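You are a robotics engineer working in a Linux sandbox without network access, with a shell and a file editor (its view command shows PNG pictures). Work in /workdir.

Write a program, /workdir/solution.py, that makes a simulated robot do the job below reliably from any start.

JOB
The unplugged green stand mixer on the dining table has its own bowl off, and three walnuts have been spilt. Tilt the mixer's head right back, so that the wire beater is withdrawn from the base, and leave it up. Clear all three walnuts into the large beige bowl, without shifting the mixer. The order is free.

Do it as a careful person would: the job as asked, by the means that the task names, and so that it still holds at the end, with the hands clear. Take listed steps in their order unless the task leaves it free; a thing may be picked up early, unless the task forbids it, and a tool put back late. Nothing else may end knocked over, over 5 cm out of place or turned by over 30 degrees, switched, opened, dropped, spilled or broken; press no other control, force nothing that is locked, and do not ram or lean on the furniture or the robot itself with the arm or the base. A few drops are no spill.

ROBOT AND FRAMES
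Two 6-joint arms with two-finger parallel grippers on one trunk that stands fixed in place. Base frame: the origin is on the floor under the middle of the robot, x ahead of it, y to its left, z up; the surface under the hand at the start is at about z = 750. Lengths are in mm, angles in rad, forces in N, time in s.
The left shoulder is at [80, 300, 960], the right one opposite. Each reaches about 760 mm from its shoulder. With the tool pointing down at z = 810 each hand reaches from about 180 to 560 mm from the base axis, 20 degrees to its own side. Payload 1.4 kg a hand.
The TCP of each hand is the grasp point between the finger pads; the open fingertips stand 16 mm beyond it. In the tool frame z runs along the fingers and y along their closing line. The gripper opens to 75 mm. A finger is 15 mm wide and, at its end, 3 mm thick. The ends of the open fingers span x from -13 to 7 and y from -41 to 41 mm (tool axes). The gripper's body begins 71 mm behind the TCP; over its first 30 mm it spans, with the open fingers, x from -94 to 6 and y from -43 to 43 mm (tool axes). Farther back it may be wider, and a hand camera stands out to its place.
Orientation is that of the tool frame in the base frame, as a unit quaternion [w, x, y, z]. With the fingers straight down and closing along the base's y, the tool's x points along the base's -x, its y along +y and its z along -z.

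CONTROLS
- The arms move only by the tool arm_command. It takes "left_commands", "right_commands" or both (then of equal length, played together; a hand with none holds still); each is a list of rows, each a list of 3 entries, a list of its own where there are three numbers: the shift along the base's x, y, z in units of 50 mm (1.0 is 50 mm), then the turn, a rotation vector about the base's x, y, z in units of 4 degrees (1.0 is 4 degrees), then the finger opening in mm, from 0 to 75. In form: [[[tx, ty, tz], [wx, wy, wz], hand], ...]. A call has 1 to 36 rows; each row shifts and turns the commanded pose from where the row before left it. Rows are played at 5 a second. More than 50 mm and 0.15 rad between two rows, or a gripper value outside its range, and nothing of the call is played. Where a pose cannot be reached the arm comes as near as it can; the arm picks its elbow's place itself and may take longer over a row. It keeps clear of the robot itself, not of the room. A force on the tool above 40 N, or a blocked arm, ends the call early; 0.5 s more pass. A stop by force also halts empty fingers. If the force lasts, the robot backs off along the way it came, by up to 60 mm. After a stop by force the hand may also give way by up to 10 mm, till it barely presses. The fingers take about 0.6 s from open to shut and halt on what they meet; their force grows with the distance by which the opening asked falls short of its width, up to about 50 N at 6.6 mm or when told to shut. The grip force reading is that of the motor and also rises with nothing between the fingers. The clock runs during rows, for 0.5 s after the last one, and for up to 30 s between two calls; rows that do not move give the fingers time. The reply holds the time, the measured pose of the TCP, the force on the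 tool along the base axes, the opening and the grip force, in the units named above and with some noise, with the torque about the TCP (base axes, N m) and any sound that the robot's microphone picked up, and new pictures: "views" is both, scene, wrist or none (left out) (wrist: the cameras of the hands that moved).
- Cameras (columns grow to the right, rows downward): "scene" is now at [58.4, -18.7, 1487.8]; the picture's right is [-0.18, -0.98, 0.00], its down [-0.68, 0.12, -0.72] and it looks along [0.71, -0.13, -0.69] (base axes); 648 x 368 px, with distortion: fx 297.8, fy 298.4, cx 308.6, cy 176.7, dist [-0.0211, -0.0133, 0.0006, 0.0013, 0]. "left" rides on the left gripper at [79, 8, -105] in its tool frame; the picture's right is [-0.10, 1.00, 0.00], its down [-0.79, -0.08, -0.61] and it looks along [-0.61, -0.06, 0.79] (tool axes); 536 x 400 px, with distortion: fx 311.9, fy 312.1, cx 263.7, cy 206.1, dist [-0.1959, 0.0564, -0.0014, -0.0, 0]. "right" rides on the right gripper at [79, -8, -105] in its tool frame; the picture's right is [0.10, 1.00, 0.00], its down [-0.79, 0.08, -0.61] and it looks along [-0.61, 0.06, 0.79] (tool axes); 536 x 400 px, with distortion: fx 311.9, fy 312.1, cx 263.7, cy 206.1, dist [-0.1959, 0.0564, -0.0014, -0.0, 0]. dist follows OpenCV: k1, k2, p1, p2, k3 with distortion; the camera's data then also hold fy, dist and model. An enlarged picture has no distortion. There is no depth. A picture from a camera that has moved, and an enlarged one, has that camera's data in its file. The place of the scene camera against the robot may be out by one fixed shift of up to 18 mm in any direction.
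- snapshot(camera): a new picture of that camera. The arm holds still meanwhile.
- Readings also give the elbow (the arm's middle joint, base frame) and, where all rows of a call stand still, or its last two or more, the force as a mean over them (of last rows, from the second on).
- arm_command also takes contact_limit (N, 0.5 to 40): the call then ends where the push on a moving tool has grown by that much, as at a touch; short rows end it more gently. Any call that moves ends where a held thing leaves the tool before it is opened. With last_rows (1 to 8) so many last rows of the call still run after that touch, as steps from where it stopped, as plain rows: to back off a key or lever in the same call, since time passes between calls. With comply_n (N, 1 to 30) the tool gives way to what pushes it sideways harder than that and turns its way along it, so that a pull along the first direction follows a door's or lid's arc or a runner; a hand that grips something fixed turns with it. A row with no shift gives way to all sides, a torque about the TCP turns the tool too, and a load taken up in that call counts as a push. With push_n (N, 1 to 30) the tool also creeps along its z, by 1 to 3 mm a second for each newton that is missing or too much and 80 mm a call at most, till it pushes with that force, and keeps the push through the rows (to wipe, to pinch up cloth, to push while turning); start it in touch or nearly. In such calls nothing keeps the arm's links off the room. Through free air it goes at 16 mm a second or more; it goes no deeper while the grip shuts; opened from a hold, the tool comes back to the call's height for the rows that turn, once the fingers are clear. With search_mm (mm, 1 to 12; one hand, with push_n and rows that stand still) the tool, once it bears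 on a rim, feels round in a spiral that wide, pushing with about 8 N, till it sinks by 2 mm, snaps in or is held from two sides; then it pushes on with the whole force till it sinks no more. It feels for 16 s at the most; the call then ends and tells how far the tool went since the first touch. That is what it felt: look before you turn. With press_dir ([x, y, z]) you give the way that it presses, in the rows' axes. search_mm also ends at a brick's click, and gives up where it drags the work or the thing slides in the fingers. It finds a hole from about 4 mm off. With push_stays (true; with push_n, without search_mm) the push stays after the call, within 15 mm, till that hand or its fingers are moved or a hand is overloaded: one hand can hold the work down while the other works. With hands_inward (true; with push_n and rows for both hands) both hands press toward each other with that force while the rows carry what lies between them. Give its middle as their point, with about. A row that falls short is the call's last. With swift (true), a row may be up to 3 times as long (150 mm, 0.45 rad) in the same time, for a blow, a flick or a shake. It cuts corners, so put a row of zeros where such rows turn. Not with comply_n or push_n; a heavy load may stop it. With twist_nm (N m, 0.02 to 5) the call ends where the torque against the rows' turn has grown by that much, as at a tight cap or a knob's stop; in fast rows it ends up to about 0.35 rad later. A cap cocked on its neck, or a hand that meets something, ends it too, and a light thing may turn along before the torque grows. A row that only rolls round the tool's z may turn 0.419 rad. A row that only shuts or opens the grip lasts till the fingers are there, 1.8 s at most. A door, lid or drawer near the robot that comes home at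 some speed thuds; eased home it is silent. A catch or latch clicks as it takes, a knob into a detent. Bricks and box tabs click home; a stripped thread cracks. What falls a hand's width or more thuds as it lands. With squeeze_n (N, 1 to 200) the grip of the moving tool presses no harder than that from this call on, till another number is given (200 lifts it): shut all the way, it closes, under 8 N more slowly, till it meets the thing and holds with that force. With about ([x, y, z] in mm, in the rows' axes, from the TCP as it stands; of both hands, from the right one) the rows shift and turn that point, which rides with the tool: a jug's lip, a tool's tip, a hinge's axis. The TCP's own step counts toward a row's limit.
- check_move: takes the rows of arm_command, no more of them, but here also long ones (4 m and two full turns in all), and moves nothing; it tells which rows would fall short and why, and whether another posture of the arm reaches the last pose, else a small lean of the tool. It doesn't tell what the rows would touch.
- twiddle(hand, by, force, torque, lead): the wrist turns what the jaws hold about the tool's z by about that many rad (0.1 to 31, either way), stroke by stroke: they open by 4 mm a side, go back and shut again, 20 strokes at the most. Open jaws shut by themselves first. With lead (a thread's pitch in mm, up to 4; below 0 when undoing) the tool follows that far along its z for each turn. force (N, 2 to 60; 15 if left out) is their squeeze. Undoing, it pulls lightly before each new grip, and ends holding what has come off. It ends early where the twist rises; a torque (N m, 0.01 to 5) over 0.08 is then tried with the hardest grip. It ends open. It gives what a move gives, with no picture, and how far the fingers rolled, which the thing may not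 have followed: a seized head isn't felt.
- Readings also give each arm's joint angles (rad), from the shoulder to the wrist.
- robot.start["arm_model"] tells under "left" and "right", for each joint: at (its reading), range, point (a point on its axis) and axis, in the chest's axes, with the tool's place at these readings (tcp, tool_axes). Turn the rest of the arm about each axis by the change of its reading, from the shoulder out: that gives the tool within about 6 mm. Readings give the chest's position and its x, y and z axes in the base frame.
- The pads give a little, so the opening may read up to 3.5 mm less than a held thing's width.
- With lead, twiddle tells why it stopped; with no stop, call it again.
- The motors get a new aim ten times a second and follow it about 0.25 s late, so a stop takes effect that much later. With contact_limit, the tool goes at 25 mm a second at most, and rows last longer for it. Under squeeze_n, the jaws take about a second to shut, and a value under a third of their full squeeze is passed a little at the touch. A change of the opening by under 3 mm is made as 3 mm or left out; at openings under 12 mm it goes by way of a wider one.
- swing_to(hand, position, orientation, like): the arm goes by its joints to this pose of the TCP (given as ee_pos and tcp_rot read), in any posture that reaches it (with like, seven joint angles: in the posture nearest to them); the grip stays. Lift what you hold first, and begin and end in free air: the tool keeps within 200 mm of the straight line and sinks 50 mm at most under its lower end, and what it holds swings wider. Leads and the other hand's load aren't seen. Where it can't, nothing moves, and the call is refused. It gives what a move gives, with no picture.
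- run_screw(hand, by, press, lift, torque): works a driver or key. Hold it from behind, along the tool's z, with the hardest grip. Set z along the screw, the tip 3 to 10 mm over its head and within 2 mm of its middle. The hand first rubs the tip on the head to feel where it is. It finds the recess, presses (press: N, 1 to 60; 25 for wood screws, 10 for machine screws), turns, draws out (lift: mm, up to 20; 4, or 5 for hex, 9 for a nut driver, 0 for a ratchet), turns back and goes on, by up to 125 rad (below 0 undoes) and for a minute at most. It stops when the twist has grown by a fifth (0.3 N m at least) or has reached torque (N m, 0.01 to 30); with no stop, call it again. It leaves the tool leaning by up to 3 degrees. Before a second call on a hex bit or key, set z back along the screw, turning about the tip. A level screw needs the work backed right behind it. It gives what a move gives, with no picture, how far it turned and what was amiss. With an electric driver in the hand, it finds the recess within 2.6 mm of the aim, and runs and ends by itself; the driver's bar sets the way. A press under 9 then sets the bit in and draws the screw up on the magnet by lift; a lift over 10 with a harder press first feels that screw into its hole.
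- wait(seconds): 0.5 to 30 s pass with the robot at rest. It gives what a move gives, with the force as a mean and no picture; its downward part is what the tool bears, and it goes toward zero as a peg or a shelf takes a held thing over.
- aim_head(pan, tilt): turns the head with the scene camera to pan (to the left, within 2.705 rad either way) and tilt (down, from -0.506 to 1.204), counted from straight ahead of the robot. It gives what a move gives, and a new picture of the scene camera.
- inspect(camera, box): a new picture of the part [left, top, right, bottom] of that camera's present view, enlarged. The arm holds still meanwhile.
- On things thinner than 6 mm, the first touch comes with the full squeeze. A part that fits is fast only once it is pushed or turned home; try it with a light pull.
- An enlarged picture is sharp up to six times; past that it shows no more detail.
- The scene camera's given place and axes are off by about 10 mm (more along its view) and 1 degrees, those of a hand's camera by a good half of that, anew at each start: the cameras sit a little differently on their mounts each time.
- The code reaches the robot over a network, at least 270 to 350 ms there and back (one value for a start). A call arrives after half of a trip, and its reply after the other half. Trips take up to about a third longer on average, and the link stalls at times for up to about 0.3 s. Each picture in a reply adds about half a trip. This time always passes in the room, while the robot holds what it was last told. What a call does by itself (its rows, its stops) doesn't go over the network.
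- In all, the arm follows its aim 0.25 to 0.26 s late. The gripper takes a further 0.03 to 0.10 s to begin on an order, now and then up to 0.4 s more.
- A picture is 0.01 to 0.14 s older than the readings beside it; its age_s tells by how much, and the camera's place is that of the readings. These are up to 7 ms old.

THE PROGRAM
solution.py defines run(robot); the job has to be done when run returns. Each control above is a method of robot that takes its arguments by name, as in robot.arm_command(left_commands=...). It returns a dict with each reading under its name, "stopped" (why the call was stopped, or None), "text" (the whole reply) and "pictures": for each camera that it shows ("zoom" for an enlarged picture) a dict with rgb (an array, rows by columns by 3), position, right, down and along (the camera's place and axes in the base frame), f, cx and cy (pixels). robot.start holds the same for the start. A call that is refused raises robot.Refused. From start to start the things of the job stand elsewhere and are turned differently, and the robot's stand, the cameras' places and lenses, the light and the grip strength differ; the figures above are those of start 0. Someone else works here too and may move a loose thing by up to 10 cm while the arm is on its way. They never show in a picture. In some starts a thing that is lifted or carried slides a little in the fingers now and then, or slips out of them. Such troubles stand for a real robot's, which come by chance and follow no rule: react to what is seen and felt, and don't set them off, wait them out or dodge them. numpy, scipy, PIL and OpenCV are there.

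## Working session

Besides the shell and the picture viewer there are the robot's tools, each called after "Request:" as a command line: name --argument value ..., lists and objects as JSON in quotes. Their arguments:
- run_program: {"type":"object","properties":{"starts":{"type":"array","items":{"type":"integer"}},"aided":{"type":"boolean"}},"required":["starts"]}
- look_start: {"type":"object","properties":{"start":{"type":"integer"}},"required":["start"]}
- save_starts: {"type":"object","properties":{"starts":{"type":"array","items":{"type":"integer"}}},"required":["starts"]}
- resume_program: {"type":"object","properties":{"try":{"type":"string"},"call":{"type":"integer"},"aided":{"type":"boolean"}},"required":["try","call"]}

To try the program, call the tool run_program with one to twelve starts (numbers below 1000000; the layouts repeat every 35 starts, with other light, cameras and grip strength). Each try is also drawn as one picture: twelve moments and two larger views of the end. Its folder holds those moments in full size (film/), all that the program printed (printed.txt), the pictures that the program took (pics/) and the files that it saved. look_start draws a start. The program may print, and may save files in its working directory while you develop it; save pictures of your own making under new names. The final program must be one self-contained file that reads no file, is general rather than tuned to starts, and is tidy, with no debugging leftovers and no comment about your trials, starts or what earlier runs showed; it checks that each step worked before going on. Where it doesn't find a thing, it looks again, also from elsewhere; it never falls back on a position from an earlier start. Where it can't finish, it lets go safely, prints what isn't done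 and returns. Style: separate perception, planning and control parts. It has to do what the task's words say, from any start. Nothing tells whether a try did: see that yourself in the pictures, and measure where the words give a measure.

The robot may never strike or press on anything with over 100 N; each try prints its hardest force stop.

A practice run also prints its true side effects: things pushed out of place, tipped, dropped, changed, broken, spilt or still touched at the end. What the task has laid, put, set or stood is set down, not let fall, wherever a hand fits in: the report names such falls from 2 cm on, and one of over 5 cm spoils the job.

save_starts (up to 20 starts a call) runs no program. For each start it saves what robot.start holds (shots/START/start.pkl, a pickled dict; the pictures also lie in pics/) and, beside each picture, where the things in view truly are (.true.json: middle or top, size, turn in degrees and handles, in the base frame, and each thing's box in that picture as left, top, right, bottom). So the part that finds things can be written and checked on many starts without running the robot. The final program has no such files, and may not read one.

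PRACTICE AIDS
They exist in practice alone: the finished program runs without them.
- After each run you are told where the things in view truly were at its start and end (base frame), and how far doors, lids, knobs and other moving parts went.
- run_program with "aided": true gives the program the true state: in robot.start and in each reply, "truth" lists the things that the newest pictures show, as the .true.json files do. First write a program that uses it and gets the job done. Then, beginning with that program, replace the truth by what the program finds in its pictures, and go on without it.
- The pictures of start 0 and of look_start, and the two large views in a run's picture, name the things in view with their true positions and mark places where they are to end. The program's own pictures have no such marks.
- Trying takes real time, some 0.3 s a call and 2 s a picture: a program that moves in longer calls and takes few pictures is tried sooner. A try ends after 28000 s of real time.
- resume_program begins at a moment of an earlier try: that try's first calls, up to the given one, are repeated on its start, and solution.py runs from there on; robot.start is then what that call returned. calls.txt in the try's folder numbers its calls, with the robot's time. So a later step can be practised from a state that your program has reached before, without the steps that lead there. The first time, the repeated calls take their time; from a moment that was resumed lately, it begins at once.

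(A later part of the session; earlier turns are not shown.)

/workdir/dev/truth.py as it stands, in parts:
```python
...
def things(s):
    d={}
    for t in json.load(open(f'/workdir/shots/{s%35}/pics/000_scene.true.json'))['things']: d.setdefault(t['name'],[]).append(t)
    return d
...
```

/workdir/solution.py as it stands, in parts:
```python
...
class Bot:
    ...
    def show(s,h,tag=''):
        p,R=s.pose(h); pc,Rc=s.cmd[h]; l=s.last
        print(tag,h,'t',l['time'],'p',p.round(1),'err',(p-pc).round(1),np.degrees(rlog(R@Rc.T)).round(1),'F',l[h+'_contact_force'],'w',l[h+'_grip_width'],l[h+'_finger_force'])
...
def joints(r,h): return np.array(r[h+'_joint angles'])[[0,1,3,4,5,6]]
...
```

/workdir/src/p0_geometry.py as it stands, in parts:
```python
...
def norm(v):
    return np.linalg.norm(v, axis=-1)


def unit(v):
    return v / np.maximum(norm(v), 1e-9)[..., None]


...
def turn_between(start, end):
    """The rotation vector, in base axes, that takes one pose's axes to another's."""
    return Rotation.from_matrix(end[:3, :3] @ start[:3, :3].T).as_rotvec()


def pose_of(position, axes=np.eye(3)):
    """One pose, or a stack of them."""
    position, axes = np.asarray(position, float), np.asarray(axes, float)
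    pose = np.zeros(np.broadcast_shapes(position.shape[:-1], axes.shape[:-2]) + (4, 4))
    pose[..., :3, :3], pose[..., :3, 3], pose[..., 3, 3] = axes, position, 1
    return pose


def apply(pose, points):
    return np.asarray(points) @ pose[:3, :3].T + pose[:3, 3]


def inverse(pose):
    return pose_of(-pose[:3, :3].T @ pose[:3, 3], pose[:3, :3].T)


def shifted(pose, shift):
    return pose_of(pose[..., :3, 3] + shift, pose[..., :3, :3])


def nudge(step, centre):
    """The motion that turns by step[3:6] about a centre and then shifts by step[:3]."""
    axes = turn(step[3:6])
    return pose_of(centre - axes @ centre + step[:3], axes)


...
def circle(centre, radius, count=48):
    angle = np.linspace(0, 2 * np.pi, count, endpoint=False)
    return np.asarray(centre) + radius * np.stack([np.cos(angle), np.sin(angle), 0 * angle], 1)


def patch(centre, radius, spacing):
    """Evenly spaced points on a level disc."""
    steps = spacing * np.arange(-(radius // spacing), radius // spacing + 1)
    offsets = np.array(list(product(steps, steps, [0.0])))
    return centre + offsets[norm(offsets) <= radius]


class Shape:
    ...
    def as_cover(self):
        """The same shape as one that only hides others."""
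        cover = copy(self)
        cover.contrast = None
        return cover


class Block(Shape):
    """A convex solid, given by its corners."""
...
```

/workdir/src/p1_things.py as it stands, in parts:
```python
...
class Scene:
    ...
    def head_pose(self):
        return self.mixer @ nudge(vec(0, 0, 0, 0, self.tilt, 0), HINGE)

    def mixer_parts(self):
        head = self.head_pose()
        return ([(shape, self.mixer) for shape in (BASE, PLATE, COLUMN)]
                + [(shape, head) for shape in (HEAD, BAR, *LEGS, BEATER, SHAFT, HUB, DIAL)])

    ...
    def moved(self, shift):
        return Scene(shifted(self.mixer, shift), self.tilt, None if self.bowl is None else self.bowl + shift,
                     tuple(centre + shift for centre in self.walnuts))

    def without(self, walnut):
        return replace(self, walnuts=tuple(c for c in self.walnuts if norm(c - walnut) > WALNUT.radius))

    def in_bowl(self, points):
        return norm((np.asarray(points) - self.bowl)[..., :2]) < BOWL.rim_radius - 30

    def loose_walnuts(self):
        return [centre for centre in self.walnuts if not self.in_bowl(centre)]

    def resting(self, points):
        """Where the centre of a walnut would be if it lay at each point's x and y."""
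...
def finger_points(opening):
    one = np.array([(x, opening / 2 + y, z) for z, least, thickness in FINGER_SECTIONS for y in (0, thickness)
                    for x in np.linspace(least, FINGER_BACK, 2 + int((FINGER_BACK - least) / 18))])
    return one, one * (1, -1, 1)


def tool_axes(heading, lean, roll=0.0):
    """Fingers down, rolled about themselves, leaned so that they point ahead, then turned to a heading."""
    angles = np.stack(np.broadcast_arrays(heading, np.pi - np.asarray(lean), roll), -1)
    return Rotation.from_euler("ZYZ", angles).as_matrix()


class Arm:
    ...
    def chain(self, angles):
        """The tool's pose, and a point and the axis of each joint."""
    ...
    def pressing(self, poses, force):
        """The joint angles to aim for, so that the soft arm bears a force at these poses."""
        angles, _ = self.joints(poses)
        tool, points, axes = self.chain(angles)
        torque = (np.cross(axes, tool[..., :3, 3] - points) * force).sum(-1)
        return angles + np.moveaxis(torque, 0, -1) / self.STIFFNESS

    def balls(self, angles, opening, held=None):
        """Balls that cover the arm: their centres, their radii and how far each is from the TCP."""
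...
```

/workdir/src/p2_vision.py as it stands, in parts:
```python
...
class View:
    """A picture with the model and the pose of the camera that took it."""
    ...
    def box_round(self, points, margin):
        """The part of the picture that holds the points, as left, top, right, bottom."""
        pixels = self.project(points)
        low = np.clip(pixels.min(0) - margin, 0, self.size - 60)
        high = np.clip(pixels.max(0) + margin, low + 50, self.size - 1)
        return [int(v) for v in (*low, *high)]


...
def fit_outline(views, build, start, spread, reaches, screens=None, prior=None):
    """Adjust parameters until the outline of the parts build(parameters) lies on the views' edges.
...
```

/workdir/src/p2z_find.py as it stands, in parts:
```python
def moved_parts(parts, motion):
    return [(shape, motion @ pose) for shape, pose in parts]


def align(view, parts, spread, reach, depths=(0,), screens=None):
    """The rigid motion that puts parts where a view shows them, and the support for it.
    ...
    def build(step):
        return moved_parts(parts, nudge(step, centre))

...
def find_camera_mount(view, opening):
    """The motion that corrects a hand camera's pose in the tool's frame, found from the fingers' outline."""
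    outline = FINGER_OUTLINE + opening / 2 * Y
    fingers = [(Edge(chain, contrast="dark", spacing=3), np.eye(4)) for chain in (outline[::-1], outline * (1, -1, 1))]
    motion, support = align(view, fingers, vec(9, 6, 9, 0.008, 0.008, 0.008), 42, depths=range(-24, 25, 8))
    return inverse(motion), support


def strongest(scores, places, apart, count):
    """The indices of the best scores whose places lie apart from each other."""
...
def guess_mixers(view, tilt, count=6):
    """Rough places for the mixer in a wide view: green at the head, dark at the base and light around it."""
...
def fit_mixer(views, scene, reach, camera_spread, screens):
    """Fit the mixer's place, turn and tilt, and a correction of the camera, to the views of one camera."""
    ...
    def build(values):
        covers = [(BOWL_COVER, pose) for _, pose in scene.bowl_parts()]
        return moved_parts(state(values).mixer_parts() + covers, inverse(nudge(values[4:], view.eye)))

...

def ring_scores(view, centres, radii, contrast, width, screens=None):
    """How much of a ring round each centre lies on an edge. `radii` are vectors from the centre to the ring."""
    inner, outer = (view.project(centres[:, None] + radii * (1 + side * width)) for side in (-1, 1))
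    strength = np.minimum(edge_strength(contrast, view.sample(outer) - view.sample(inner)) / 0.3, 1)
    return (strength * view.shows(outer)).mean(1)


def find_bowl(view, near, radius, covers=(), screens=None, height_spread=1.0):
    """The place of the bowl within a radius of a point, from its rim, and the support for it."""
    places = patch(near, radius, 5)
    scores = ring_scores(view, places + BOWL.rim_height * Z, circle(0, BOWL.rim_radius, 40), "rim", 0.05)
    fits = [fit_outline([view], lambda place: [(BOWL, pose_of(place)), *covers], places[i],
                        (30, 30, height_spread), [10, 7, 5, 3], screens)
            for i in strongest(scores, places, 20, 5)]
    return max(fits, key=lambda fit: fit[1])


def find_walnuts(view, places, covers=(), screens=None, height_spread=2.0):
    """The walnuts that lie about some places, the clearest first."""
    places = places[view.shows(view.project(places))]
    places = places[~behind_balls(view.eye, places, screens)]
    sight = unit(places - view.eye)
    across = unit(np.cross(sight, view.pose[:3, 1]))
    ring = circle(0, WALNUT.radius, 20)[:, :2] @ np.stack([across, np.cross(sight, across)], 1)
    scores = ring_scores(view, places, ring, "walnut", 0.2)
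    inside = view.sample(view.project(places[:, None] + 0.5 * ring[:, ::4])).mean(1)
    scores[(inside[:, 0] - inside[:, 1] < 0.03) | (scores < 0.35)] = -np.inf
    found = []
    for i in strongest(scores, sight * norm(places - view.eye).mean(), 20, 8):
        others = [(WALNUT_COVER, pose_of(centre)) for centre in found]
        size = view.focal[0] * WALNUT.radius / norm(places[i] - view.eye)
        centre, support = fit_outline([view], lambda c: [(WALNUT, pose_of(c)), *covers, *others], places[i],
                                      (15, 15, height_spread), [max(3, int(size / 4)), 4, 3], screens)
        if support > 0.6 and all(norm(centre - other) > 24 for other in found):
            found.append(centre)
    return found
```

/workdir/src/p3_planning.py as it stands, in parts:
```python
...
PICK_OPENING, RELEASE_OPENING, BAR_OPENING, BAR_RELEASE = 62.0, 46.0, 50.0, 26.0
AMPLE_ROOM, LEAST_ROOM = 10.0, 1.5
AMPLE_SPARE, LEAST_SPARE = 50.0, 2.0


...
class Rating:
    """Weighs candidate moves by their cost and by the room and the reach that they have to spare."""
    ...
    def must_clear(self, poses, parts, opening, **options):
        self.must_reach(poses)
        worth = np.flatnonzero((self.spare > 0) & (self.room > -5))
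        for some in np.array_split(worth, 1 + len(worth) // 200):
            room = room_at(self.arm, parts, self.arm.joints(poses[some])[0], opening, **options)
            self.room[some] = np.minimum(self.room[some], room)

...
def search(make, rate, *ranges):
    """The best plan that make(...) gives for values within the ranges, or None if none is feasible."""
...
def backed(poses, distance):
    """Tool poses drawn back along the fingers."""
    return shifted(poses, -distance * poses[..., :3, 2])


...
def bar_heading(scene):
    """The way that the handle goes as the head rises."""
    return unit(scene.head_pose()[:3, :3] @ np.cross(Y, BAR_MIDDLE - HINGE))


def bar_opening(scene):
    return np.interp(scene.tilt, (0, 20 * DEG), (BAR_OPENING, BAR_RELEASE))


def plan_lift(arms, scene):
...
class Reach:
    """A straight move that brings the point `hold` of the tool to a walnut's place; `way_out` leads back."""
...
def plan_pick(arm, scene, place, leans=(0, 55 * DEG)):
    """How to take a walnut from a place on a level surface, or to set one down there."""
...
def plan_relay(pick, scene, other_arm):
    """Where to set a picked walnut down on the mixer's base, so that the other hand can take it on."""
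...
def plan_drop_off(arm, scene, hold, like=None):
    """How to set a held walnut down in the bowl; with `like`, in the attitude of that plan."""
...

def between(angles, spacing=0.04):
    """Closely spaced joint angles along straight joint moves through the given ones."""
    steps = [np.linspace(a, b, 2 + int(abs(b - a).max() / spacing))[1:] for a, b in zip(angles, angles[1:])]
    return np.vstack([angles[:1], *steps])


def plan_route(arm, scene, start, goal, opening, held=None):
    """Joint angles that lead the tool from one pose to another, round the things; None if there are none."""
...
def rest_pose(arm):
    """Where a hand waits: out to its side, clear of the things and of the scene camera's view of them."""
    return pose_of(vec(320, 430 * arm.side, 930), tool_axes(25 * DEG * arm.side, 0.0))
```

```bash
cd /workdir && python3 - <<'E'
s=open('src/p2z_find.py').read()
a=s.index("def find_bowl"); b=s.index("def find_walnuts")
s=s[:a]+'''def find_bowl(view, scene, near, radius, screens, covers=(), height_spread=1.0):
    """The place of the bowl within a radius of a point, found from its rim, and the support for it."""
    places = patch(near, radius, 5)
    places = places[BASE.distance(apply(inverse(scene.mixer), places + BASE_TOP * Z)) > 40]
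    scores = ring_scores(view, places + BOWL.rim_height * Z, circle(0, BOWL.rim_radius, 40), "rim", 0.05)
    covers = [*covers, (HEAD.as_cover(), scene.head_pose())]
    fits = [fit_outline([view], lambda place: [(BOWL, pose_of(place)), *covers], places[i],
                        (30, 30, height_spread), [10, 7, 5, 3], screens)
            for i in strongest(scores, places, 20, 5)]
    return max(fits, key=lambda fit: fit[1], default=(near, 0.0))


'''+s[b:]
s=s.replace("def find_walnuts(view, places, covers=(), screens=None, height_spread=2.0):","def find_walnuts(view, places, screens, covers=(), height_spread=2.0):")
s=s.replace("def ring_scores(view, centres, radii, contrast, width, screens=None):","def ring_scores(view, centres, radii, contrast, width):")
s=s.replace("""    sight = unit(places - view.eye)
""","""    if not len(places):
        return []
    sight = unit(places - view.eye)
""")
open('src/p2z_find.py','w').write(s)
s=open('src/p3_planning.py').read()
s=s.replace('''def between(''','''def plan_clearing(arms, scene):
    """The pick of the walnut that is easiest to clear, and a place to relay it to if one hand cannot do it all."""
    drop_offs = {arm: plan_drop_off(arm, scene, vec(-2, 0, 7)) for arm in arms}
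    picks = [pick for arm in arms for walnut in scene.loose_walnuts() if (pick := plan_pick(arm, scene, walnut))]
    options = [(pick.merit + drop_offs[pick.arm].merit, pick, None) for pick in picks if drop_offs[pick.arm]]
    best = max((merit for merit, *_ in options), default=-np.inf)
    for pick, other in product(picks, arms):
        if other is not pick.arm and drop_offs[other]:
            merit = pick.merit + drop_offs[other].merit - RELAY_COST
            relay = plan_relay(pick, scene, other) if merit > best else None
            if relay:
                options.append((merit + relay.merit, pick, relay))
    return max(options, key=lambda option: option[0], default=(0, None, None))[1:]


def plan_look(arm, scene, target):
    """How to hold the hand so that its camera looks down on a point."""
    def make(heading, lean):
        return Reach(arm, target, tool_axes(heading, lean), vec(-30, 0, 170), Z)

    def rate(reaches):
        rating = Rating(arm, 4 * reaches.lean + abs(arm.joints(reaches.pose())[0][:, 5]))
        rating.must_clear(reaches.pose(), scene.parts(), FULL_OPENING)
        return rating

    return search(make, rate, (-np.pi, np.pi), (0, 40 * DEG))


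def between(''').replace("AMPLE_SPARE, LEAST_SPARE = 50.0, 2.0","AMPLE_SPARE, LEAST_SPARE = 50.0, 2.0\nRELAY_COST = 3.0")
open('src/p3_planning.py','w').write(s)
E
cat > src/p4_control.py <<'E'


# ======================================================================================
# Control
# ======================================================================================

TRAVEL_PACE, CARRY_PACE, NEAR_PACE = 36.0, 22.0, 10.0  # mm a row
WALNUT_SQUEEZE, BAR_SQUEEZE = 18, 30
RIGHT_BACK = FULL_TILT - 3 * DEG
MOST_STEPS = 16


class Setback(Exception):
    """A step did not work. The job backs out, looks at the scene anew and goes on from there."""


class Link:
    """The robot, and the latest of each of its readings."""

    def __init__(self, robot):
        self.robot, self.readings = robot, dict(robot.start)

    def call(self, control, **arguments):
        try:
            reply = getattr(self.robot, control)(**arguments)
        except self.robot.Refused as refusal:
            raise Setback(f"{control} was refused: {refusal}") from refusal
        self.readings.update(reply)
        return reply

    def picture(self, camera):
        return self.call("snapshot", camera=camera)["pictures"][camera]


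class Hand:
    """One arm with its gripper and its camera."""

    def __init__(self, link, name):
        self.link, self.name, self.arm = link, name, Arm(name)
        self.aim, self.opening = self.pose, FULL_OPENING
        self.held = None  # where a held walnut is, in the tool's frame
        self.exit = None  # the opening and the poses that lead out of a tight place
        self.mount, self.mount_support = np.eye(4), 0.0
        self.calibrate(link.robot.start["pictures"][name])

    def reading(self, name):
        return np.asarray(self.link.readings[f"{self.name}_{name}"], float)

    @property
    def pose(self):
        return pose_of(self.reading("ee_pos"), Rotation.from_quat(np.roll(self.reading("tcp_rot"), -1)).as_matrix())

    @property
    def tcp(self):
        return self.reading("ee_pos")

    @property
    def width(self):
        return float(self.reading("grip_width"))

    def screen(self):
        """Balls that stand for this arm where it hides things from the scene camera."""
        centres, radii, _ = self.arm.balls(self.arm.joints(self.pose)[0], self.width)
        return np.c_[centres, radii + 14]

    def covers(self):
        """What hides things from the hand's own camera."""
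        plate = Block(list(product((-94, 8), (-75, 75), (-66, -100))))
        covers = [(shape, self.pose) for shape in (plate, *map(Block, finger_points(self.width)))]
        return covers + ([] if self.held is None else [(WALNUT_COVER, self.pose @ pose_of(self.held))])

    def calibrate(self, picture):
        mount, support = find_camera_mount(View(picture, inverse(self.pose)), self.width)
        if support > max(self.mount_support, 0.7):
            self.mount, self.mount_support = mount, support

    def look(self):
        return View(self.link.picture(self.name), self.pose @ self.mount @ inverse(self.pose))

    def play(self, aims, still=1, **options):
        """Command these poses, a row each, and then some rows that stand still."""
        rows = []
        for aim in [*aims, *[aims[-1]] * still]:
            rows.append([((aim - self.aim)[:3, 3] / 50).tolist(), (turn_between(self.aim, aim) / (4 * DEG)).tolist(),
                         float(self.opening)])
            self.aim = aim
        for first in range(0, len(rows), 36):
            reply = self.link.call("arm_command", **{f"{self.name}_commands": rows[first:first + 36]}, **options)
            if reply["stopped"]:
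                self.aim = self.pose
                raise Setback(f"the {self.name} arm was stopped: {reply['stopped']}")

    def follow(self, path, pace):
        """Go along a path of joint angles from where the hand is, easing in and out."""
        poses = self.arm.chain(path)[0]
        turns = norm(np.array([turn_between(a, b) for a, b in zip(poses, poses[1:])]))
        effort = np.r_[0, np.cumsum(np.maximum(norm(np.diff(poses[:, :3, 3], axis=0)), 280 * turns))] / pace
        rows = int(np.ceil(effort[-1])) + 2
        speed = np.minimum(np.minimum(np.arange(rows) + 1, rows - np.arange(rows)), 2.5)
        marks = effort[-1] * np.cumsum(speed) / speed.sum()
        self.aim = poses[0]
        self.play(self.arm.chain(np.stack([np.interp(marks, effort, joint) for joint in path.T], 1))[0])

    def glide(self, *poses, pace=NEAR_PACE):
        self.follow(between(self.arm.joints(np.array([self.pose, *poses]))[0]), pace)

    def settle(self, pose, tolerance=1.5):
        """Glide to a pose, and make up for what the soft joints fall short of it."""
        for _ in range(4):
            if norm(pose[:3, 3] - self.tcp) < tolerance:
                break
            self.glide(pose)

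    def travel(self, scene, goal, opening=None):
        """Go to a pose by a route that is clear of the things."""
        path = plan_route(self.arm, scene, self.pose, goal, max(self.width, opening or 0), self.held)
        if path is None:
            raise Setback(f"the {self.name} hand has no clear way")
        self.opening = self.opening if opening is None else opening
        self.follow(path, TRAVEL_PACE if self.held is None else CARRY_PACE)

    def grip(self, squeeze):
        self.opening = 0.0
        self.play([self.aim], still=4, squeeze_n=squeeze)

    def open_to(self, opening):
        self.opening, self.held = opening, None
        self.play([self.aim], still=3)

    def back_out(self):
        if self.exit:
            opening, poses = self.exit
            if self.opening < opening:
                self.open_to(opening)
            self.glide(*poses, pace=1.5 * NEAR_PACE)
            self.exit = None


class Lookout:
    """Surveys the things with the scene camera."""
    AIMS = [(0, 0.8), (0.6, 0.8), (-0.6, 0.8), (0, 0.5), (0, 1.1)]

    def __init__(self, link, hands):
        self.link, self.hands = link, hands
        self.mount, self.calibrated = np.eye(4), False
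        self.wide = self.screens = None

    @property
    def correction(self):
        return self.wide.read_pose @ self.mount @ inverse(self.wide.read_pose)

    def correct(self, motion):
        """Move the camera, and with it all that is seen from now on."""
        self.mount = inverse(self.wide.read_pose) @ motion @ self.correction @ self.wide.read_pose
        self.wide.pose = self.correction @ self.wide.read_pose

    def look(self):
        self.wide = View(self.link.picture("scene"))
        self.wide.pose = self.correction @ self.wide.read_pose
        self.screens = np.vstack([hand.screen() for hand in self.hands])

    def close_up(self, points):
        reply = self.link.call("inspect", camera="scene", box=self.wide.box_round(points, 12))
        return View(reply["pictures"]["zoom"], self.correction)

    def mixer(self, last):
        """The mixer's place and tilt; it is looked for where it was last, and then everywhere."""
        def fitted(views, guess, reach):
            return fit_mixer(views, guess, reach, 1e-3 if self.calibrated else 1.0, self.screens)

        scene, motion, support = fitted([self.wide], last, 8) if last else (None, None, 0.0)
        if support < 0.7:
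            guesses = [guess for tilt in np.linspace(0, FULL_TILT, 5) for guess in guess_mixers(self.wide, tilt, 4)]
            scene, motion, support = max((fitted([self.wide], guess, 8) for guess in guesses), key=lambda fit: fit[2])
        corners = np.vstack([apply(scene.mixer, BASE.corners), apply(scene.head_pose(), HEAD.corners)])
        self.correct(motion)
        scene, motion, support = fitted([self.close_up(corners)], scene, 8)
        self.correct(motion)
        return scene if support > 0.55 else None

    def bowl(self, scene):
        """The bowl's place, and a close view of it."""
        near, radius = (scene.mixer[:3, 3], 620) if scene.bowl is None else (scene.bowl, 130)
        place, _ = find_bowl(self.wide, scene, near * (1, 1, 0), radius, self.screens)
        view = self.close_up(np.vstack([circle(place + z * Z, 125) for z in (TABLE_TOP, BOWL.rim_height)]))
        place, support = find_bowl(view, scene, place, 15, self.screens)
        return (place if support > 0.6 else None), view

    def walnuts_near(self, scene, centre, radius):
        view = self.close_up(circle(centre, radius))
        return with_walnuts(scene, view, patch(centre, radius, 3), self.screens)

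    def survey(self, last):
        """The scene, with the walnuts that are on the mixer or in the bowl. It turns the head if it has to."""
        for aim in [None, *self.AIMS]:
            if aim:
                self.link.call("aim_head", pan=aim[0], tilt=aim[1])
            self.look()
            scene = self.mixer(last)
            if scene is None:
                continue
            self.calibrated = True
            bowl, view = self.bowl(replace(scene, bowl=last and last.bowl))
            last = replace(scene, bowl=bowl, walnuts=())
            if bowl is not None:
                scene = with_walnuts(last, view, patch(bowl, 70, 3), self.screens)
                return self.walnuts_near(scene, apply(scene.mixer, vec(-90, 0, BASE_TOP)), 215)
        raise Setback("the mixer or the bowl is not to be seen")


def with_walnuts(scene, view, spots, screens, covers=(), height_spread=2.0):
    """The scene with the further walnuts that a view shows lying at some spots."""
    covers = [*covers, *[(shape.as_cover(), pose) for shape, pose in scene.parts() if shape in (BASE, COLUMN, BOWL)]]
    found = find_walnuts(view, scene.resting(spots), screens, covers, height_spread)
    new = [c for c in found if all(norm(c - known) > 24 for known in scene.walnuts)]
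    return replace(scene, walnuts=(*scene.walnuts, *new))


class Job:
    def __init__(self, robot):
        self.link = Link(robot)
        self.hands = [Hand(self.link, name) for name in ("left", "right")]
        self.arms = [hand.arm for hand in self.hands]
        self.lookout = Lookout(self.link, self.hands)
        self.scene = None

    def hand_of(self, plan):
        return self.hands[self.arms.index(plan.arm)]

    # ----- The mixer's head

    def sight_handle(self, hand, twist, reach):
        """Shift the scene to where the hand's camera shows the mixer. Returns the hand's turn against its reading."""
        guess = nudge(np.r_[0, 0, 0, twist], hand.tcp)
        parts = moved_parts(self.scene.mixer_parts(), guess) + hand.covers()
        motion, support = align(hand.look(), parts, vec(25, 25, 25, 0.06, 0.06, 0.06), reach, (-0.3 * reach, 0, 0.3 * reach))
        if support < 0.45:
            raise Setback("the hand's camera does not find the mixer where it was")
        self.scene = self.scene.moved(hand.tcp - apply(inverse(motion @ guess), hand.tcp))
        return turn_between(np.eye(4), motion @ guess)

    def raise_head(self):
        lift = plan_lift(self.arms, self.scene)
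        if lift is None:
            raise Setback("neither hand can reach the mixer's handle")
        hand, surveyed = self.hand_of(lift), self.scene
        hand.travel(self.scene, backed(lift.pose(self.scene), 110), bar_opening(self.scene))
        hand.exit = hand.opening, [hand.pose]
        twist = np.zeros(3)
        for reach, distance in ((84, 40), (36, 0), (24, 0)):
            twist = self.sight_handle(hand, twist, reach)
            hand.settle(backed(lift.pose(self.scene), distance))
        self.lookout.correct(pose_of((self.scene.mixer - surveyed.mixer)[:3, 3] * (1, 1, 0)))
        hand.grip(BAR_SQUEEZE)
        if not 6 < hand.width < 17:
            raise Setback("the fingers did not close on the handle")
        self.scene = self.scene.moved(hand.tcp - lift.pose(self.scene)[:3, 3])
        try:
            self.swing_head(hand, lift)
        finally:
            hand.exit = BAR_RELEASE, [backed(hand.pose, 25), backed(hand.pose, 70)]
        hand.back_out()

    def swing_head(self, hand, lift):
        """Lead the held handle up its arc, with just the force that it takes, till the head meets its stop."""
        def lead_to(tilt, force):
            stage = replace(self.scene, tilt=tilt)
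            aim = hand.arm.chain(hand.arm.pressing(lift.pose(stage), force * bar_heading(stage)))[0]
            rows = 1 + int(max(norm((aim - hand.aim)[:3, 3]) / NEAR_PACE, norm(turn_between(hand.aim, aim)) / 0.04))
            way = np.linspace(*hand.arm.joints(np.array([hand.aim, aim]))[0], rows + 1)[1:]
            hand.play(hand.arm.chain(way)[0], still=3)
            before, now = (apply(inverse(stage.mixer), point) - HINGE for point in (lift.pose(stage)[:3, 3], hand.tcp))
            self.scene = replace(stage, tilt=tilt + np.arctan2(np.cross(before, now)[1], before @ now))
            if hand.width < 5:
                raise Setback("the handle slipped out of the fingers")
            return -hand.reading("mean force") @ bar_heading(self.scene)

        hand.aim, force, pushes = hand.pose, 0.0, []
        while self.scene.tilt < FULL_TILT - 5 * DEG:
            if force > 30 or len(pushes) > 90:
                raise Setback("the head does not give way")
            tilt = self.scene.tilt
            pushes.append(lead_to(tilt + 1.5 * DEG, force))
            force = max(0.0, force + np.interp(self.scene.tilt - tilt, vec(0.4, 1.3, 2.2, 4) * DEG, (2, 0, 0, -2)))
        running = np.median(pushes[-4:] or [12.0])
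        for tilt in np.arange(self.scene.tilt + 1.5 * DEG, FULL_TILT + 4 * DEG, 0.5 * DEG):
            if lead_to(tilt, force) > running + 3.5 and self.scene.tilt > FULL_TILT - 2.5 * DEG:
                break
        lead_to(self.scene.tilt - 0.4 * DEG, 0.0)

    # ----- The walnuts

    def sight_walnut(self, hand, pick, leeway):
        steps = np.linspace(-leeway, leeway, 13)
        found = find_walnuts(hand.look(), pick.place + np.array(list(product(steps, steps, steps))), None,
                             hand.covers(), height_spread=15)
        found = [centre for centre in found if norm(centre - pick.place) < 1.3 * leeway]
        if not found:
            raise Setback("the walnut is no longer where it was")
        return replace(pick, place=min(found, key=lambda centre: norm(centre - pick.place)))

    def take(self, hand, pick):
        """Pick a walnut up. Returns the pick as it was made."""
        hand.travel(self.scene, pick.pose(1.0), PICK_OPENING)
        hand.exit = PICK_OPENING, [hand.pose]
        self.scene = self.scene.without(pick.place)
        for leeway, share in ((24, 0.4), (15, 0.0), (12, 0.0)):
            pick = self.sight_walnut(hand, pick, leeway)
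            hand.settle(pick.pose(share))
        hand.grip(WALNUT_SQUEEZE)
        if not 26 < hand.width < 38:
            raise Setback("the fingers did not close on the walnut")
        hand.held, hand.exit = pick.hold, None
        hand.glide(pick.pose(0.4))
        return pick

    def check_hold(self, hand):
        if hand.width < 20:
            raise Setback("the walnut slipped out of the fingers")

    def set_down(self, hand, reach, shares):
        """Bring the held walnut to its place, let go and back out."""
        hand.glide(*[reach.pose(share) for share in shares])
        hand.settle(reach.pose(), 2.5)
        self.check_hold(hand)
        hand.exit = RELEASE_OPENING, [reach.pose(share) for share in (0.25, 0.6, 1.0)]
        hand.back_out()

    def put_on_level(self, hand, put):
        put = replace(put, hold=hand.held)
        hand.travel(self.scene, put.pose(0.4))
        self.set_down(hand, put, [0.1])

    def sight_bowl(self, hand):
        """Put the bowl, and the walnuts in it, where the hand's camera shows them. Returns how far it was off."""
        view, scene = hand.look(), self.scene
        place, support = find_bowl(view, scene, scene.bowl, 130, None, hand.covers(), height_spread=8)
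        if support < 0.5:
            raise Setback("the hand's camera does not find the bowl")
        shift = (place - scene.bowl) * (1, 1, 0)
        earlier = [centre + shift for centre in scene.walnuts if scene.in_bowl(centre)]
        scene = replace(scene, bowl=scene.bowl + shift, walnuts=tuple(scene.loose_walnuts()))
        scene = with_walnuts(scene, view, patch(scene.bowl, 70, 3), None, hand.covers(), height_spread=6)
        hidden = [c for c in earlier if all(norm(c - seen) > 30 for seen in scene.walnuts)]
        self.scene = replace(scene, walnuts=(*scene.walnuts, *hidden)[:WALNUT_COUNT])
        return norm(shift)

    def put_in_bowl(self, hand):
        for _ in range(3):
            drop_off = plan_drop_off(hand.arm, self.scene, hand.held)
            if drop_off is None:
                break
            hand.travel(self.scene, drop_off.pose(1.0))
            self.check_hold(hand)
            if self.sight_bowl(hand) < 25:
                drop_off = plan_drop_off(hand.arm, self.scene, hand.held, like=drop_off)
                if drop_off:
                    return self.set_down(hand, drop_off, [1.0, 0.6, 0.25, 0.05])
        raise Setback("the hand cannot reach into the bowl")

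    def clear_walnut(self):
        pick, relay = plan_clearing(self.arms, self.scene)
        if pick is None:
            raise Setback("no hand can bring a walnut to the bowl")
        hand = self.hand_of(pick)
        made = self.take(hand, pick)
        try:
            if relay:
                self.put_on_level(hand, replace(relay, place=relay.place + (made.place - pick.place)[2] * Z))
            else:
                self.put_in_bowl(hand)
        except Setback:
            if hand.held is not None and hand.width > 20:
                self.put_on_level(hand, made)
            raise

    # ----- The job as a whole

    def rest_hands(self):
        for hand in self.hands:
            hand.back_out()
            hand.held = None
            if norm(hand.tcp - rest_pose(hand.arm)[:3, 3]) > 30:
                hand.travel(self.scene, rest_pose(hand.arm), FULL_OPENING)

    def undone(self):
        if self.scene is None:
            return ["the mixer and the bowl were not found"]
        missing = WALNUT_COUNT - len(self.scene.walnuts) + len(self.scene.loose_walnuts())
        return (["the mixer's head is not right back"] * bool(self.scene.tilt < RIGHT_BACK)
                + [f"{missing} of the walnuts not seen in the bowl"] * (missing > 0))

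    def run(self):
        for hand in self.hands:
            hand.glide(shifted(hand.pose, 30 * Z), rest_pose(hand.arm), pace=TRAVEL_PACE)
            if hand.mount_support < 0.85:
                hand.calibrate(self.link.picture(hand.name))
        for _ in range(MOST_STEPS):
            try:
                self.rest_hands()
                self.scene = self.lookout.survey(self.scene)
                if self.scene.tilt < RIGHT_BACK:
                    self.raise_head()
                elif self.scene.loose_walnuts():
                    self.clear_walnut()
                else:
                    break
            except Setback as setback:
                print(f"Setback: {setback}.")
        undone = self.undone()
        print("Not done: " + "; ".join(undone) + "." if undone else "Done: the head is right back and the walnuts are in the bowl.")


def run(robot):
    Job(robot).run()
E
cat > dev/tail.py <<'E'


# ---------------- development logging ----------------
import pickle as _pk, time as _tm, traceback as _tb
np.set_printoptions(suppress=True, precision=1, linewidth=200)
_LOG=[]; _TRUTH={}; _CALLS=[]
def _short(t):
    return t['name'][-6:], (t['now'] if 'now' in t else [round(v) for v in t['centre']])
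_call=Link.call
def _logged(self, control, **a):
    r=_call(self, control, **a)
    if 'truth' in r and r.get('pictures'):
        _TRUTH['now']=r['truth']
    _CALLS.append((control,{k:v for k,v in a.items() if 'commands' not in k},{k:v for k,v in r.items() if k!='pictures'}))
    for l in r.get('text','').split('\n'):
        if 'sound' in l or 'reach' in l: print('   [%d] %s'%(len(_CALLS),l))
    return r
Link.call=_logged
def _pack(x):
    if isinstance(x,View): return ('View',cv2.imencode('.png',x.rgb)[1],x.read_pose,x.pose.copy(),x.focal,x.centre,x.distortion)
    if isinstance(x,Scene): return ('Scene',x.mixer,x.tilt,x.bowl,x.walnuts)
    if isinstance(x,Shape):
        for n,v in globals().items():
            if v is x: return ('Name',n)
        if isinstance(x,Block): return ('Block',x.corners)
        if isinstance(x,Cup): return ('Name','BOWL_COVER')
        return ('Name','WALNUT_COVER')
    if isinstance(x,(list,tuple)): return [_pack(v) for v in x]
    if isinstance(x,dict): return {k:_pack(v) for k,v in x.items()}
    if isinstance(x,np.ndarray) and x.size>3000: return x.astype(np.float32)
    return x
def _wrap(name,show):
    f=globals()[name]
    def g(*a,**k):
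        pa=_pack(a); r=f(*a,**k)
        if not (name=='align' and a[1][0][0].contrast=='dark' and isinstance(a[1][0][0],Edge)) and not (name=='fit_mixer' and a[0][0].distortion.any()):
            _LOG.append((name,len(_CALLS),pa,_pack(k),_pack(r),_TRUTH.get('now')))
            print('  [%d] %s %s'%(len(_CALLS),name,show(r,*a,**k)))
        return r
    globals()[name]=g
def _tr(n): return [np.array(t['centre']) for t in _TRUTH.get('now') or [] if t['name']==n]
def _err(c,n):
    t=_tr(n)
    return (c-min(t,key=lambda p:norm(p-c))).round(0) if t else ''
_wrap('align',lambda r,v,*a,**k:'shift %s turn %s sup %.2f'%(apply(r[0],v.eye+150*v.pose[:3,2])-v.eye-150*v.pose[:3,2],turn_between(np.eye(4),r[0])/DEG,r[1]))
_wrap('fit_mixer',lambda r,*a,**k:'%s yaw %.1f tilt %.1f sup %.2f %s'%(r[0].mixer[:3,3],np.degrees(np.arctan2(r[0].mixer[1,0],r[0].mixer[0,0])),r[0].tilt/DEG,r[2],[_short(t) for t in _TRUTH.get('now') or [] if 'mixer' in t['name']]))
_wrap('find_bowl',lambda r,*a,**k:'%s sup %.2f err %s'%(r[0],r[1],_err(r[0]+796*Z,'batter bowl')))
_wrap('find_walnuts',lambda r,*a,**k:' '.join('%s e%s'%(c,_err(c,'walnut')) for c in r))
def _zyz(R):
    a=Rotation.from_matrix(R).as_euler('ZYZ',degrees=True); return np.round([a[0],180-a[1],a[2]])
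def _plan(name):
    f=globals()[name]
    def g(*a,**k):
        t=_tm.process_time(); r=f(*a,**k)
        for p in (r if isinstance(r,tuple) else [r]):
            if isinstance(p,Reach): print('  %s %s %s %s merit %.1f (%.0fs)'%(name,p.arm.name,p.place,_zyz(p.axes),p.merit,_tm.process_time()-t))
            if isinstance(p,Lift): print('  %s %s %s %.0f %.0f merit %.1f'%(name,p.arm.name,np.degrees([p.roll,p.slant,p.first_pitch,p.last_pitch]),p.sideways,p.depth,p.merit))
        return r
    globals()[name]=g
for _n in('plan_lift','plan_clearing','plan_drop_off'): _plan(_n)
_play=Hand.play
def _play2(self,aims,still=1,**o):
    swing=still==3 and self.opening==0
    if swing and _AIDED[0] and _JOB[0].scene.tilt>44*DEG: o['views']='scene'
    _play(self,aims,still,**o)
    if swing:
        sc=_JOB[0].scene; f=self.reading('mean force'); t=bar_heading(sc)
        print('   [%d] from %.1f push %.1f rad %.1f w %.1f'%(len(_CALLS),sc.tilt/DEG,-f@t,f@np.cross(t,sc.mixer[:3,1]),self.width),[_short(t) for t in _TRUTH.get('now') or [] if t['name'] in('stand mixer','stand mixer head')] if 'views' in o else '')
    elif still>=3: print('   [%d] %s open %.0f width %.1f force %.1f tcp %s'%(len(_CALLS),self.name,self.opening,self.width,self.reading('finger_force'),self.tcp))
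Hand.play=_play2
_AIDED=[False]; _JOB=[None]
def run(robot):
    _AIDED[0]='truth' in robot.start
    try:
        _JOB[0]=Job(robot); print('mounts',[(h.mount[:3,3]+h.mount[:3,:3]@vec(79,0,-105)-vec(79,0,-105),round(h.mount_support,2)) for h in _JOB[0].hands])
        _JOB[0].run()
    except Exception: print(_tb.format_exc())
    print('calls',len(_CALLS),'time',_JOB[0].link.readings['time'])
    _pk.dump((_LOG,_CALLS),open('log.pkl','wb'))
E
cat > dev/build.sh <<'E'
#!/bin/sh
# usage: dev/build.sh [dev]
cd /workdir; cat src/p[0-9]*.py > solution.py; [ "$1" = dev ] && cat dev/tail.py >> solution.py; python3 -c "import solution" && wc -l solution.py
E
chmod +x dev/build.sh; ls src/p[0-9]*.py; mv src/p2z_find.py src/p3_find.py; mv src/p4_control.py src/p5_control.py; mv src/p3_planning.py src/p4_planning.py; dev/build.sh dev
```

```text
src/p0_geometry.py
src/p1_things.py
src/p2_vision.py
src/p2z_find.py
src/p3_planning.py
src/p4_control.py
1477 solution.py
```

Request:
run_program --starts '[2]' --aided true

```text
start 2: the program ran to its end; ended at 477 s after 205 calls; force stops 0; side effects: none; picture: runs/008_start2/film.png
truly, at the start (base frame, mm): stand mixer head middle [681.0, 0.0, 1036.0], turned to -0.0 degrees (shut 0.0, open 50.0); walnut middle [540.0, -70.0, 800.0], turned 0.0 degrees; batter bowl middle [473.0, 280.0, 796.0], turned -17.0 degrees; walnut middle [540.0, 70.0, 800.0], turned 0.0 degrees; walnut middle [560.0, 0.0, 806.0], turned 0.0 degrees; stand mixer beater middle [600.0, 0.0, 881.0], turned to 0.0 degrees (shut 0.0, open 180.0); stand mixer middle [670.0, 0.0, 862.0], turned -90.0 degrees
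truly, at the end (base frame, mm): stand mixer head middle [766.0, 0.0, 1112.0], turned to 49.9 degrees (shut 0.0, open 50.0); walnut middle [540.0, -70.0, 800.0], turned 0.0 degrees; batter bowl middle [473.0, 280.0, 796.0], turned -17.0 degrees; walnut middle [540.0, 70.0, 800.0], turned 0.0 degrees; walnut middle [560.0, 0.0, 806.0], turned 0.0 degrees; stand mixer middle [670.0, 0.0, 862.0], turned -90.0 degrees; stand mixer beater middle [596.0, 0.0, 1074.0], turned to -7.0 degrees (shut 0.0, open 180.0); stand mixer speed dial middle [816.0, -73.0, 1056.0], turned to 0.0 degrees (shut 0.0, open 120.0); stand mixer plug middle [890.0, 120.0, 771.0], turned 0.0 degrees; stand mixer cord middle [908.0, 22.0, 761.0]
truly, parts that move: stand mixer head turns from 0 (shut) to 50 (open) degrees: -0 at the start, -0 to 50 on the way, 49.9 at the end; stand mixer beater turns from 0 (shut) to 180 (open) degrees: 0 at the start, -7 to 0 on the way, -7 at the end; stand mixer speed dial turns from 0 (shut) to 120 (open) degrees: 0 at the start, 0 to 0 on the way, 0 at the end
: the walnut is no longer where it was.
  [177] fit_mixer [687.   -2.5  -6.7] yaw 0.7 tilt 50.5 sup 0.73 [('r head', 49.9)]
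  [177] find_bowl [479.9 278.4  -0.2] sup 1.00 err [ 7. -2. -0.]
  [178] find_bowl [480.5 277.3  -0.9] sup 0.90 err [ 8. -3. -1.]
  [178] find_walnuts 
  [179] find_walnuts [549.9  66.7 799.2] e[10. -3. -1.] [571.2  -3.  804.5] e[11. -3. -1.] [509.2  93.9 764. ] e[-31.  24. -36.]
  plan_drop_off left [471.8 283.  781.7] [-3.  7.  1.] merit -2.8 (2s)
  plan_clearing left [549.9  66.7 799.2] [-26.  25.   0.] merit -0.0 (7s)
  [181] find_walnuts 
Setback: the walnut is no longer where it was.
  [185] fit_mixer [687.   -2.5  -6.7] yaw 0.8 tilt 50.5 sup 0.72 [('r head', 49.9)]
  [185] find_bowl [479.8 278.4  -0.2] sup 1.00 err [ 7. -2. -0.]
  [186] find_bowl [480.6 277.3  -0.9] sup 0.90 err [ 8. -3. -1.]
  [186] find_walnuts 
  [187] find_walnuts [549.9  66.7 799.2] e[10. -3. -1.] [551.4 -73.5 799.1] e[11. -3. -1.] [571.2  -3.  804.6] e[11. -3. -1.] [509.   93.8 764. ] e[-31.  24. -36.]
  plan_drop_off left [471.8 283.  781.7] [-3.  7.  1.] merit -2.8 (3s)
  plan_clearing left [549.9  66.7 799.2] [-26.  25.   0.] merit -0.0 (10s)
  [189] find_walnuts 
Setback: the walnut is no longer where it was.
  [193] fit_mixer [687.   -2.6  -6.7] yaw 0.7 tilt 50.5 sup 0.73 [('r head', 49.9)]
  [193] find_bowl [479.9 278.5  -0.2] sup 1.00 err [ 7. -2. -0.]
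  [194] find_bowl [480.6 277.3  -0.9] sup 0.92 err [ 8. -3. -1.]
  [194] find_walnuts 
  [195] find_walnuts [549.9  66.7 799.2] e[10. -3. -1.] [571.2  -3.  804.5] e[11. -3. -1.] [511.4 -90.1 764. ] e[-29. -20. -36.] [509.7  93.6 764. ] e[-30.  24. -36.]
  plan_drop_off left [471.8 283.  781.7] [-3.  7.  1.] merit -2.8 (2s)
  plan_clearing left [549.9  66.7 799.2] [-26.  25.   0.] merit -0.0 (9s)
  [197] find_walnuts 
Setback: the walnut is no longer where it was.
  [201] fit_mixer [686.9  -2.5  -6.7] yaw 0.8 tilt 50.5 sup 0.73 [('r head', 49.9)]
  [201] find_bowl [479.9 278.4  -0.2] sup 1.00 err [ 7. -2. -0.]
  [202] find_bowl [480.2 277.3  -0.5] sup 0.92 err [ 7. -3. -1.]
  [202] find_walnuts 
  [203] find_walnuts [549.9  66.7 799.2] e[10. -3. -1.] [571.2  -3.  804.6] e[11. -3. -1.] [502.2  25.3 764. ] e[-38. -45. -36.]
  plan_drop_off left [476.6 280.  781.7] [-2.  8. -1.] merit -2.9 (2s)
  plan_clearing left [549.9  66.7 799.2] [-26.  25.   0.] merit -0.0 (8s)
  [205] find_walnuts 
Setback: the walnut is no longer where it was.
Not done: 3 of the walnuts not seen in the bowl.
calls 205 time 476.1
```

```bash
cd /workdir && head -75 runs/008_start2/printed.txt | cut -c1-200; ls runs/008_start2/pics | grep png | head -40 | tr '\n' ' '
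```

```text
mounts [(array([2.6, 4.3, 7.4]), 1.0), (array([5.7, 0. , 1.2]), 1.0)]
  [4] fit_mixer [667.8   3.9   0. ] yaw 0.7 tilt 0.1 sup 0.90 [('r head', -0.0)]
  [4] find_bowl [1242.9  -14.9   -0. ] sup 1.00 err [ 770. -295.   -0.]
  [5] find_bowl [1231.8  -20.    -0.1] sup 0.00 err [ 759. -300.   -0.]
  [8] fit_mixer [667.9   6.6   0. ] yaw 0.7 tilt 0.0 sup 0.87 [('r head', -0.0)]
  [8] find_bowl [1242.    14.7   -0. ] sup 1.00 err [ 769. -265.   -0.]
  [9] find_bowl [1229.9   14.8   -0.1] sup 0.00 err [ 757. -265.   -0.]
  [12] fit_mixer [668.8   3.    0. ] yaw 0.6 tilt 0.1 sup 0.91 [('r head', -0.0)]
  [12] find_bowl [1256.3  -30.    -0. ] sup 1.00 err [ 783. -310.   -0.]
  [13] find_bowl [1246.4  -29.2   -0.1] sup 0.00 err [ 773. -309.   -0.]
  [16] fit_mixer [668.4   9.8   0. ] yaw 0.6 tilt 0.2 sup 0.87 [('r head', -0.0)]
  [16] find_bowl [1253.1   52.3   -0. ] sup 1.00 err [ 780. -228.   -0.]
  [17] find_bowl [1242.2   57.8   -0.1] sup 0.00 err [ 769. -222.   -0.]
  [20] fit_mixer [663.4   4.1   0. ] yaw 0.7 tilt 0.1 sup 0.87 [('r head', -0.0)]
  [20] find_bowl [921.6 181.6  -0. ] sup 0.69 err [449. -98.  -0.]
  [21] find_bowl [915.2 173.8  -0. ] sup 0.30 err [ 442. -106.   -0.]
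  [24] fit_mixer [672.1   9.3   0. ] yaw 0.9 tilt 0.1 sup 0.81 [('r head', -0.0)]
  [24] find_bowl [471.1 289.2  -0.2] sup 0.99 err [-2.  9. -0.]
  [25] find_bowl [471.6 288.2  -0.6] sup 0.89 err [-1.  8. -1.]
  [25] find_walnuts 
  [26] find_walnuts [541.2  77.8 799.3] e[ 1.  8. -1.] [562.2   8.1 804.7] e[ 2.  8. -1.] [504.6 107.2 764. ] e[-35.  37. -36.] [495.3  30.4 764. ] e[-45. -40. -36.]
  plan_lift right [ 90.    0.7   0.6 -24.9] 1 1 merit -7.0
  [28] align shift [ 4.  -7.8 -5.8] turn [ 1.3  1.2 -0.4] sup 0.78
  [33] align shift [ 0.8 -2.5 -0.7] turn [ 0.2  0.2 -0.3] sup 0.72
  [36] align shift [ 3.6 -0.9  0.1] turn [0.1 0.2 0. ] sup 0.72
   [38] right open 0 width 11.1 force 26.4 tcp [ 514.4   -1.9 1031.7]
   [39] from 0.1 push 3.7 rad 4.1 w 11.1 
   [40] from 0.1 push 4.5 rad 3.4 w 11.1 
   [41] from 0.3 push 6.0 rad 4.3 w 11.1 
   [42] from 0.4 push 7.3 rad 2.1 w 11.1 
   [43] from 0.7 push 11.3 rad 2.6 w 11.1 
   [44] from 1.1 push 12.4 rad 3.6 w 11.1 
   [45] from 2.1 push 11.7 rad -0.0 w 10.9 
   [46] from 4.7 push 10.8 rad -2.8 w 10.9 
   [47] from 7.9 push 11.3 rad -1.7 w 10.9 
   [48] from 10.1 push 11.0 rad -3.4 w 10.9 
   [49] from 12.2 push 10.4 rad -1.9 w 10.9 
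   [50] from 14.2 push 11.0 rad -2.0 w 10.9 
   [51] from 16.0 push 11.2 rad -1.5 w 10.9 
   [52] from 17.3 push 10.2 rad -0.9 w 11.1 
   [53] from 18.6 push 10.2 rad 1.5 w 11.1 
   [54] from 19.9 push 11.1 rad 1.2 w 11.1 
   [55] from 21.3 push 10.1 rad 1.2 w 10.9 
   [56] from 23.0 push 10.8 rad 0.7 w 10.9 
   [57] from 24.4 push 11.1 rad 2.5 w 10.9 
   [58] from 26.0 push 10.9 rad 1.5 w 10.9 
   [59] from 27.5 push 10.7 rad 0.8 w 10.9 
   [60] from 29.0 push 12.6 rad 1.1 w 10.9 
   [61] from 30.3 push 12.6 rad 1.7 w 10.8 
   [62] from 31.6 push 12.5 rad 1.3 w 10.9 
   [63] from 33.0 push 11.6 rad 1.8 w 10.8 
   [64] from 34.4 push 12.4 rad 1.9 w 10.6 
   [65] from 35.9 push 12.0 rad 1.1 w 10.8 
   [66] from 37.2 push 12.9 rad 1.6 w 10.6 
   [67] from 38.7 push 11.7 rad 1.4 w 10.6 
   [68] from 40.1 push 12.1 rad 1.4 w 10.6 
   [69] from 41.3 push 13.8 rad 1.5 w 10.6 
   [70] from 42.6 push 13.5 rad 1.4 w 10.6 
   [71] from 44.0 push 13.7 rad 1.5 w 10.6 
   [72] from 45.3 push 13.7 rad 1.6 w 10.6 [('r head', 45.1), (' mixer', [670, 0, 862])]
   [73] from 46.8 push 12.1 rad 0.7 w 10.5 [('r head', 45.5), (' mixer', [670, 0, 862])]
   [74] from 47.2 push 12.9 rad 0.7 w 10.5 [('r head', 46.1), (' mixer', [670, 0, 862])]
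   [75] from 47.8 push 11.5 rad 0.4 w 10.6 [('r head', 46.6), (' mixer', [670, 0, 862])]
   [76] from 48.3 push 11.8 rad 0.7 w 10.6 [('r head', 47.1), (' mixer', [670, 0, 862])]
   [77] from 48.9 push 12.1 rad 1.4 w 10.5 [('r head', 47.8), (' mixer', [670, 0, 862])]
   [78] from 49.5 push 10.6 rad 0.5 w 10.5 [('r head', 48.2), (' mixer', [670, 0, 862])]
   [79] from 50.0 push 8.6 rad 0.2 w 10.5 [('r head', 48.8), (' mixer', [670, 0, 862])]
   [80] from 50.7 push 10.8 rad 0.4 w 10.5 [('r head', 49.3), (' mixer', [670, 0, 862])]
   [81] from 51.2 push 13.0 rad 0.8 w 10.5 [('r head', 49.7), (' mixer', [670, 0, 862])]
   [82] from 51.5 push 15.4 rad 1.2 w 10.5 [('r head', 50.0), (' mixer', [670, 0, 862])]
   [83] from 51.9 push 19.3 rad 1.2 w 10.4 [('r head', 50.0), (' mixer', [670, 0, 862])]
   [84] from 52.1 push 4.5 rad -0.7 w 10.4 [('r head', 50.0), (' mixer', [670, 0, 862])]
   [85] right open 26 width 26.2 force 0.0 tcp [ 672.     2.2 1245.8]
  [89] fit_mixer [687.   -2.2  -6.7] yaw 0.6 tilt 50.5 sup 0.75 [('r head', 50.0)]
  [89] find_bowl [479.9 278.5  -0.2] sup 1.00 err [ 7. -2. -0.]
000_left.png 000_right.png 000_scene.png 004_scene.png 005_zoom.png 006_zoom.png 007_scene.png 008_scene.png 009_zoom.png 010_zoom.png 011_scene.png 012_scene.png 013_zoom.png 014_zoom.png 015_scene.png 016_scene.png 017_zoom.png 018_zoom.png 019_scene.png 020_scene.png 021_zoom.png 022_zoom.png 023_scene.png 024_scene.png 025_zoom.png 026_zoom.png 027_zoom.png 030_right.png 036_right.png 040_right.png 086_scene.png 087_scene.png 088_scene.png 089_scene.png 090_scene.png 091_scene.png 092_scene.png 093_scene.png 094_scene.png 095_scene.png 
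```

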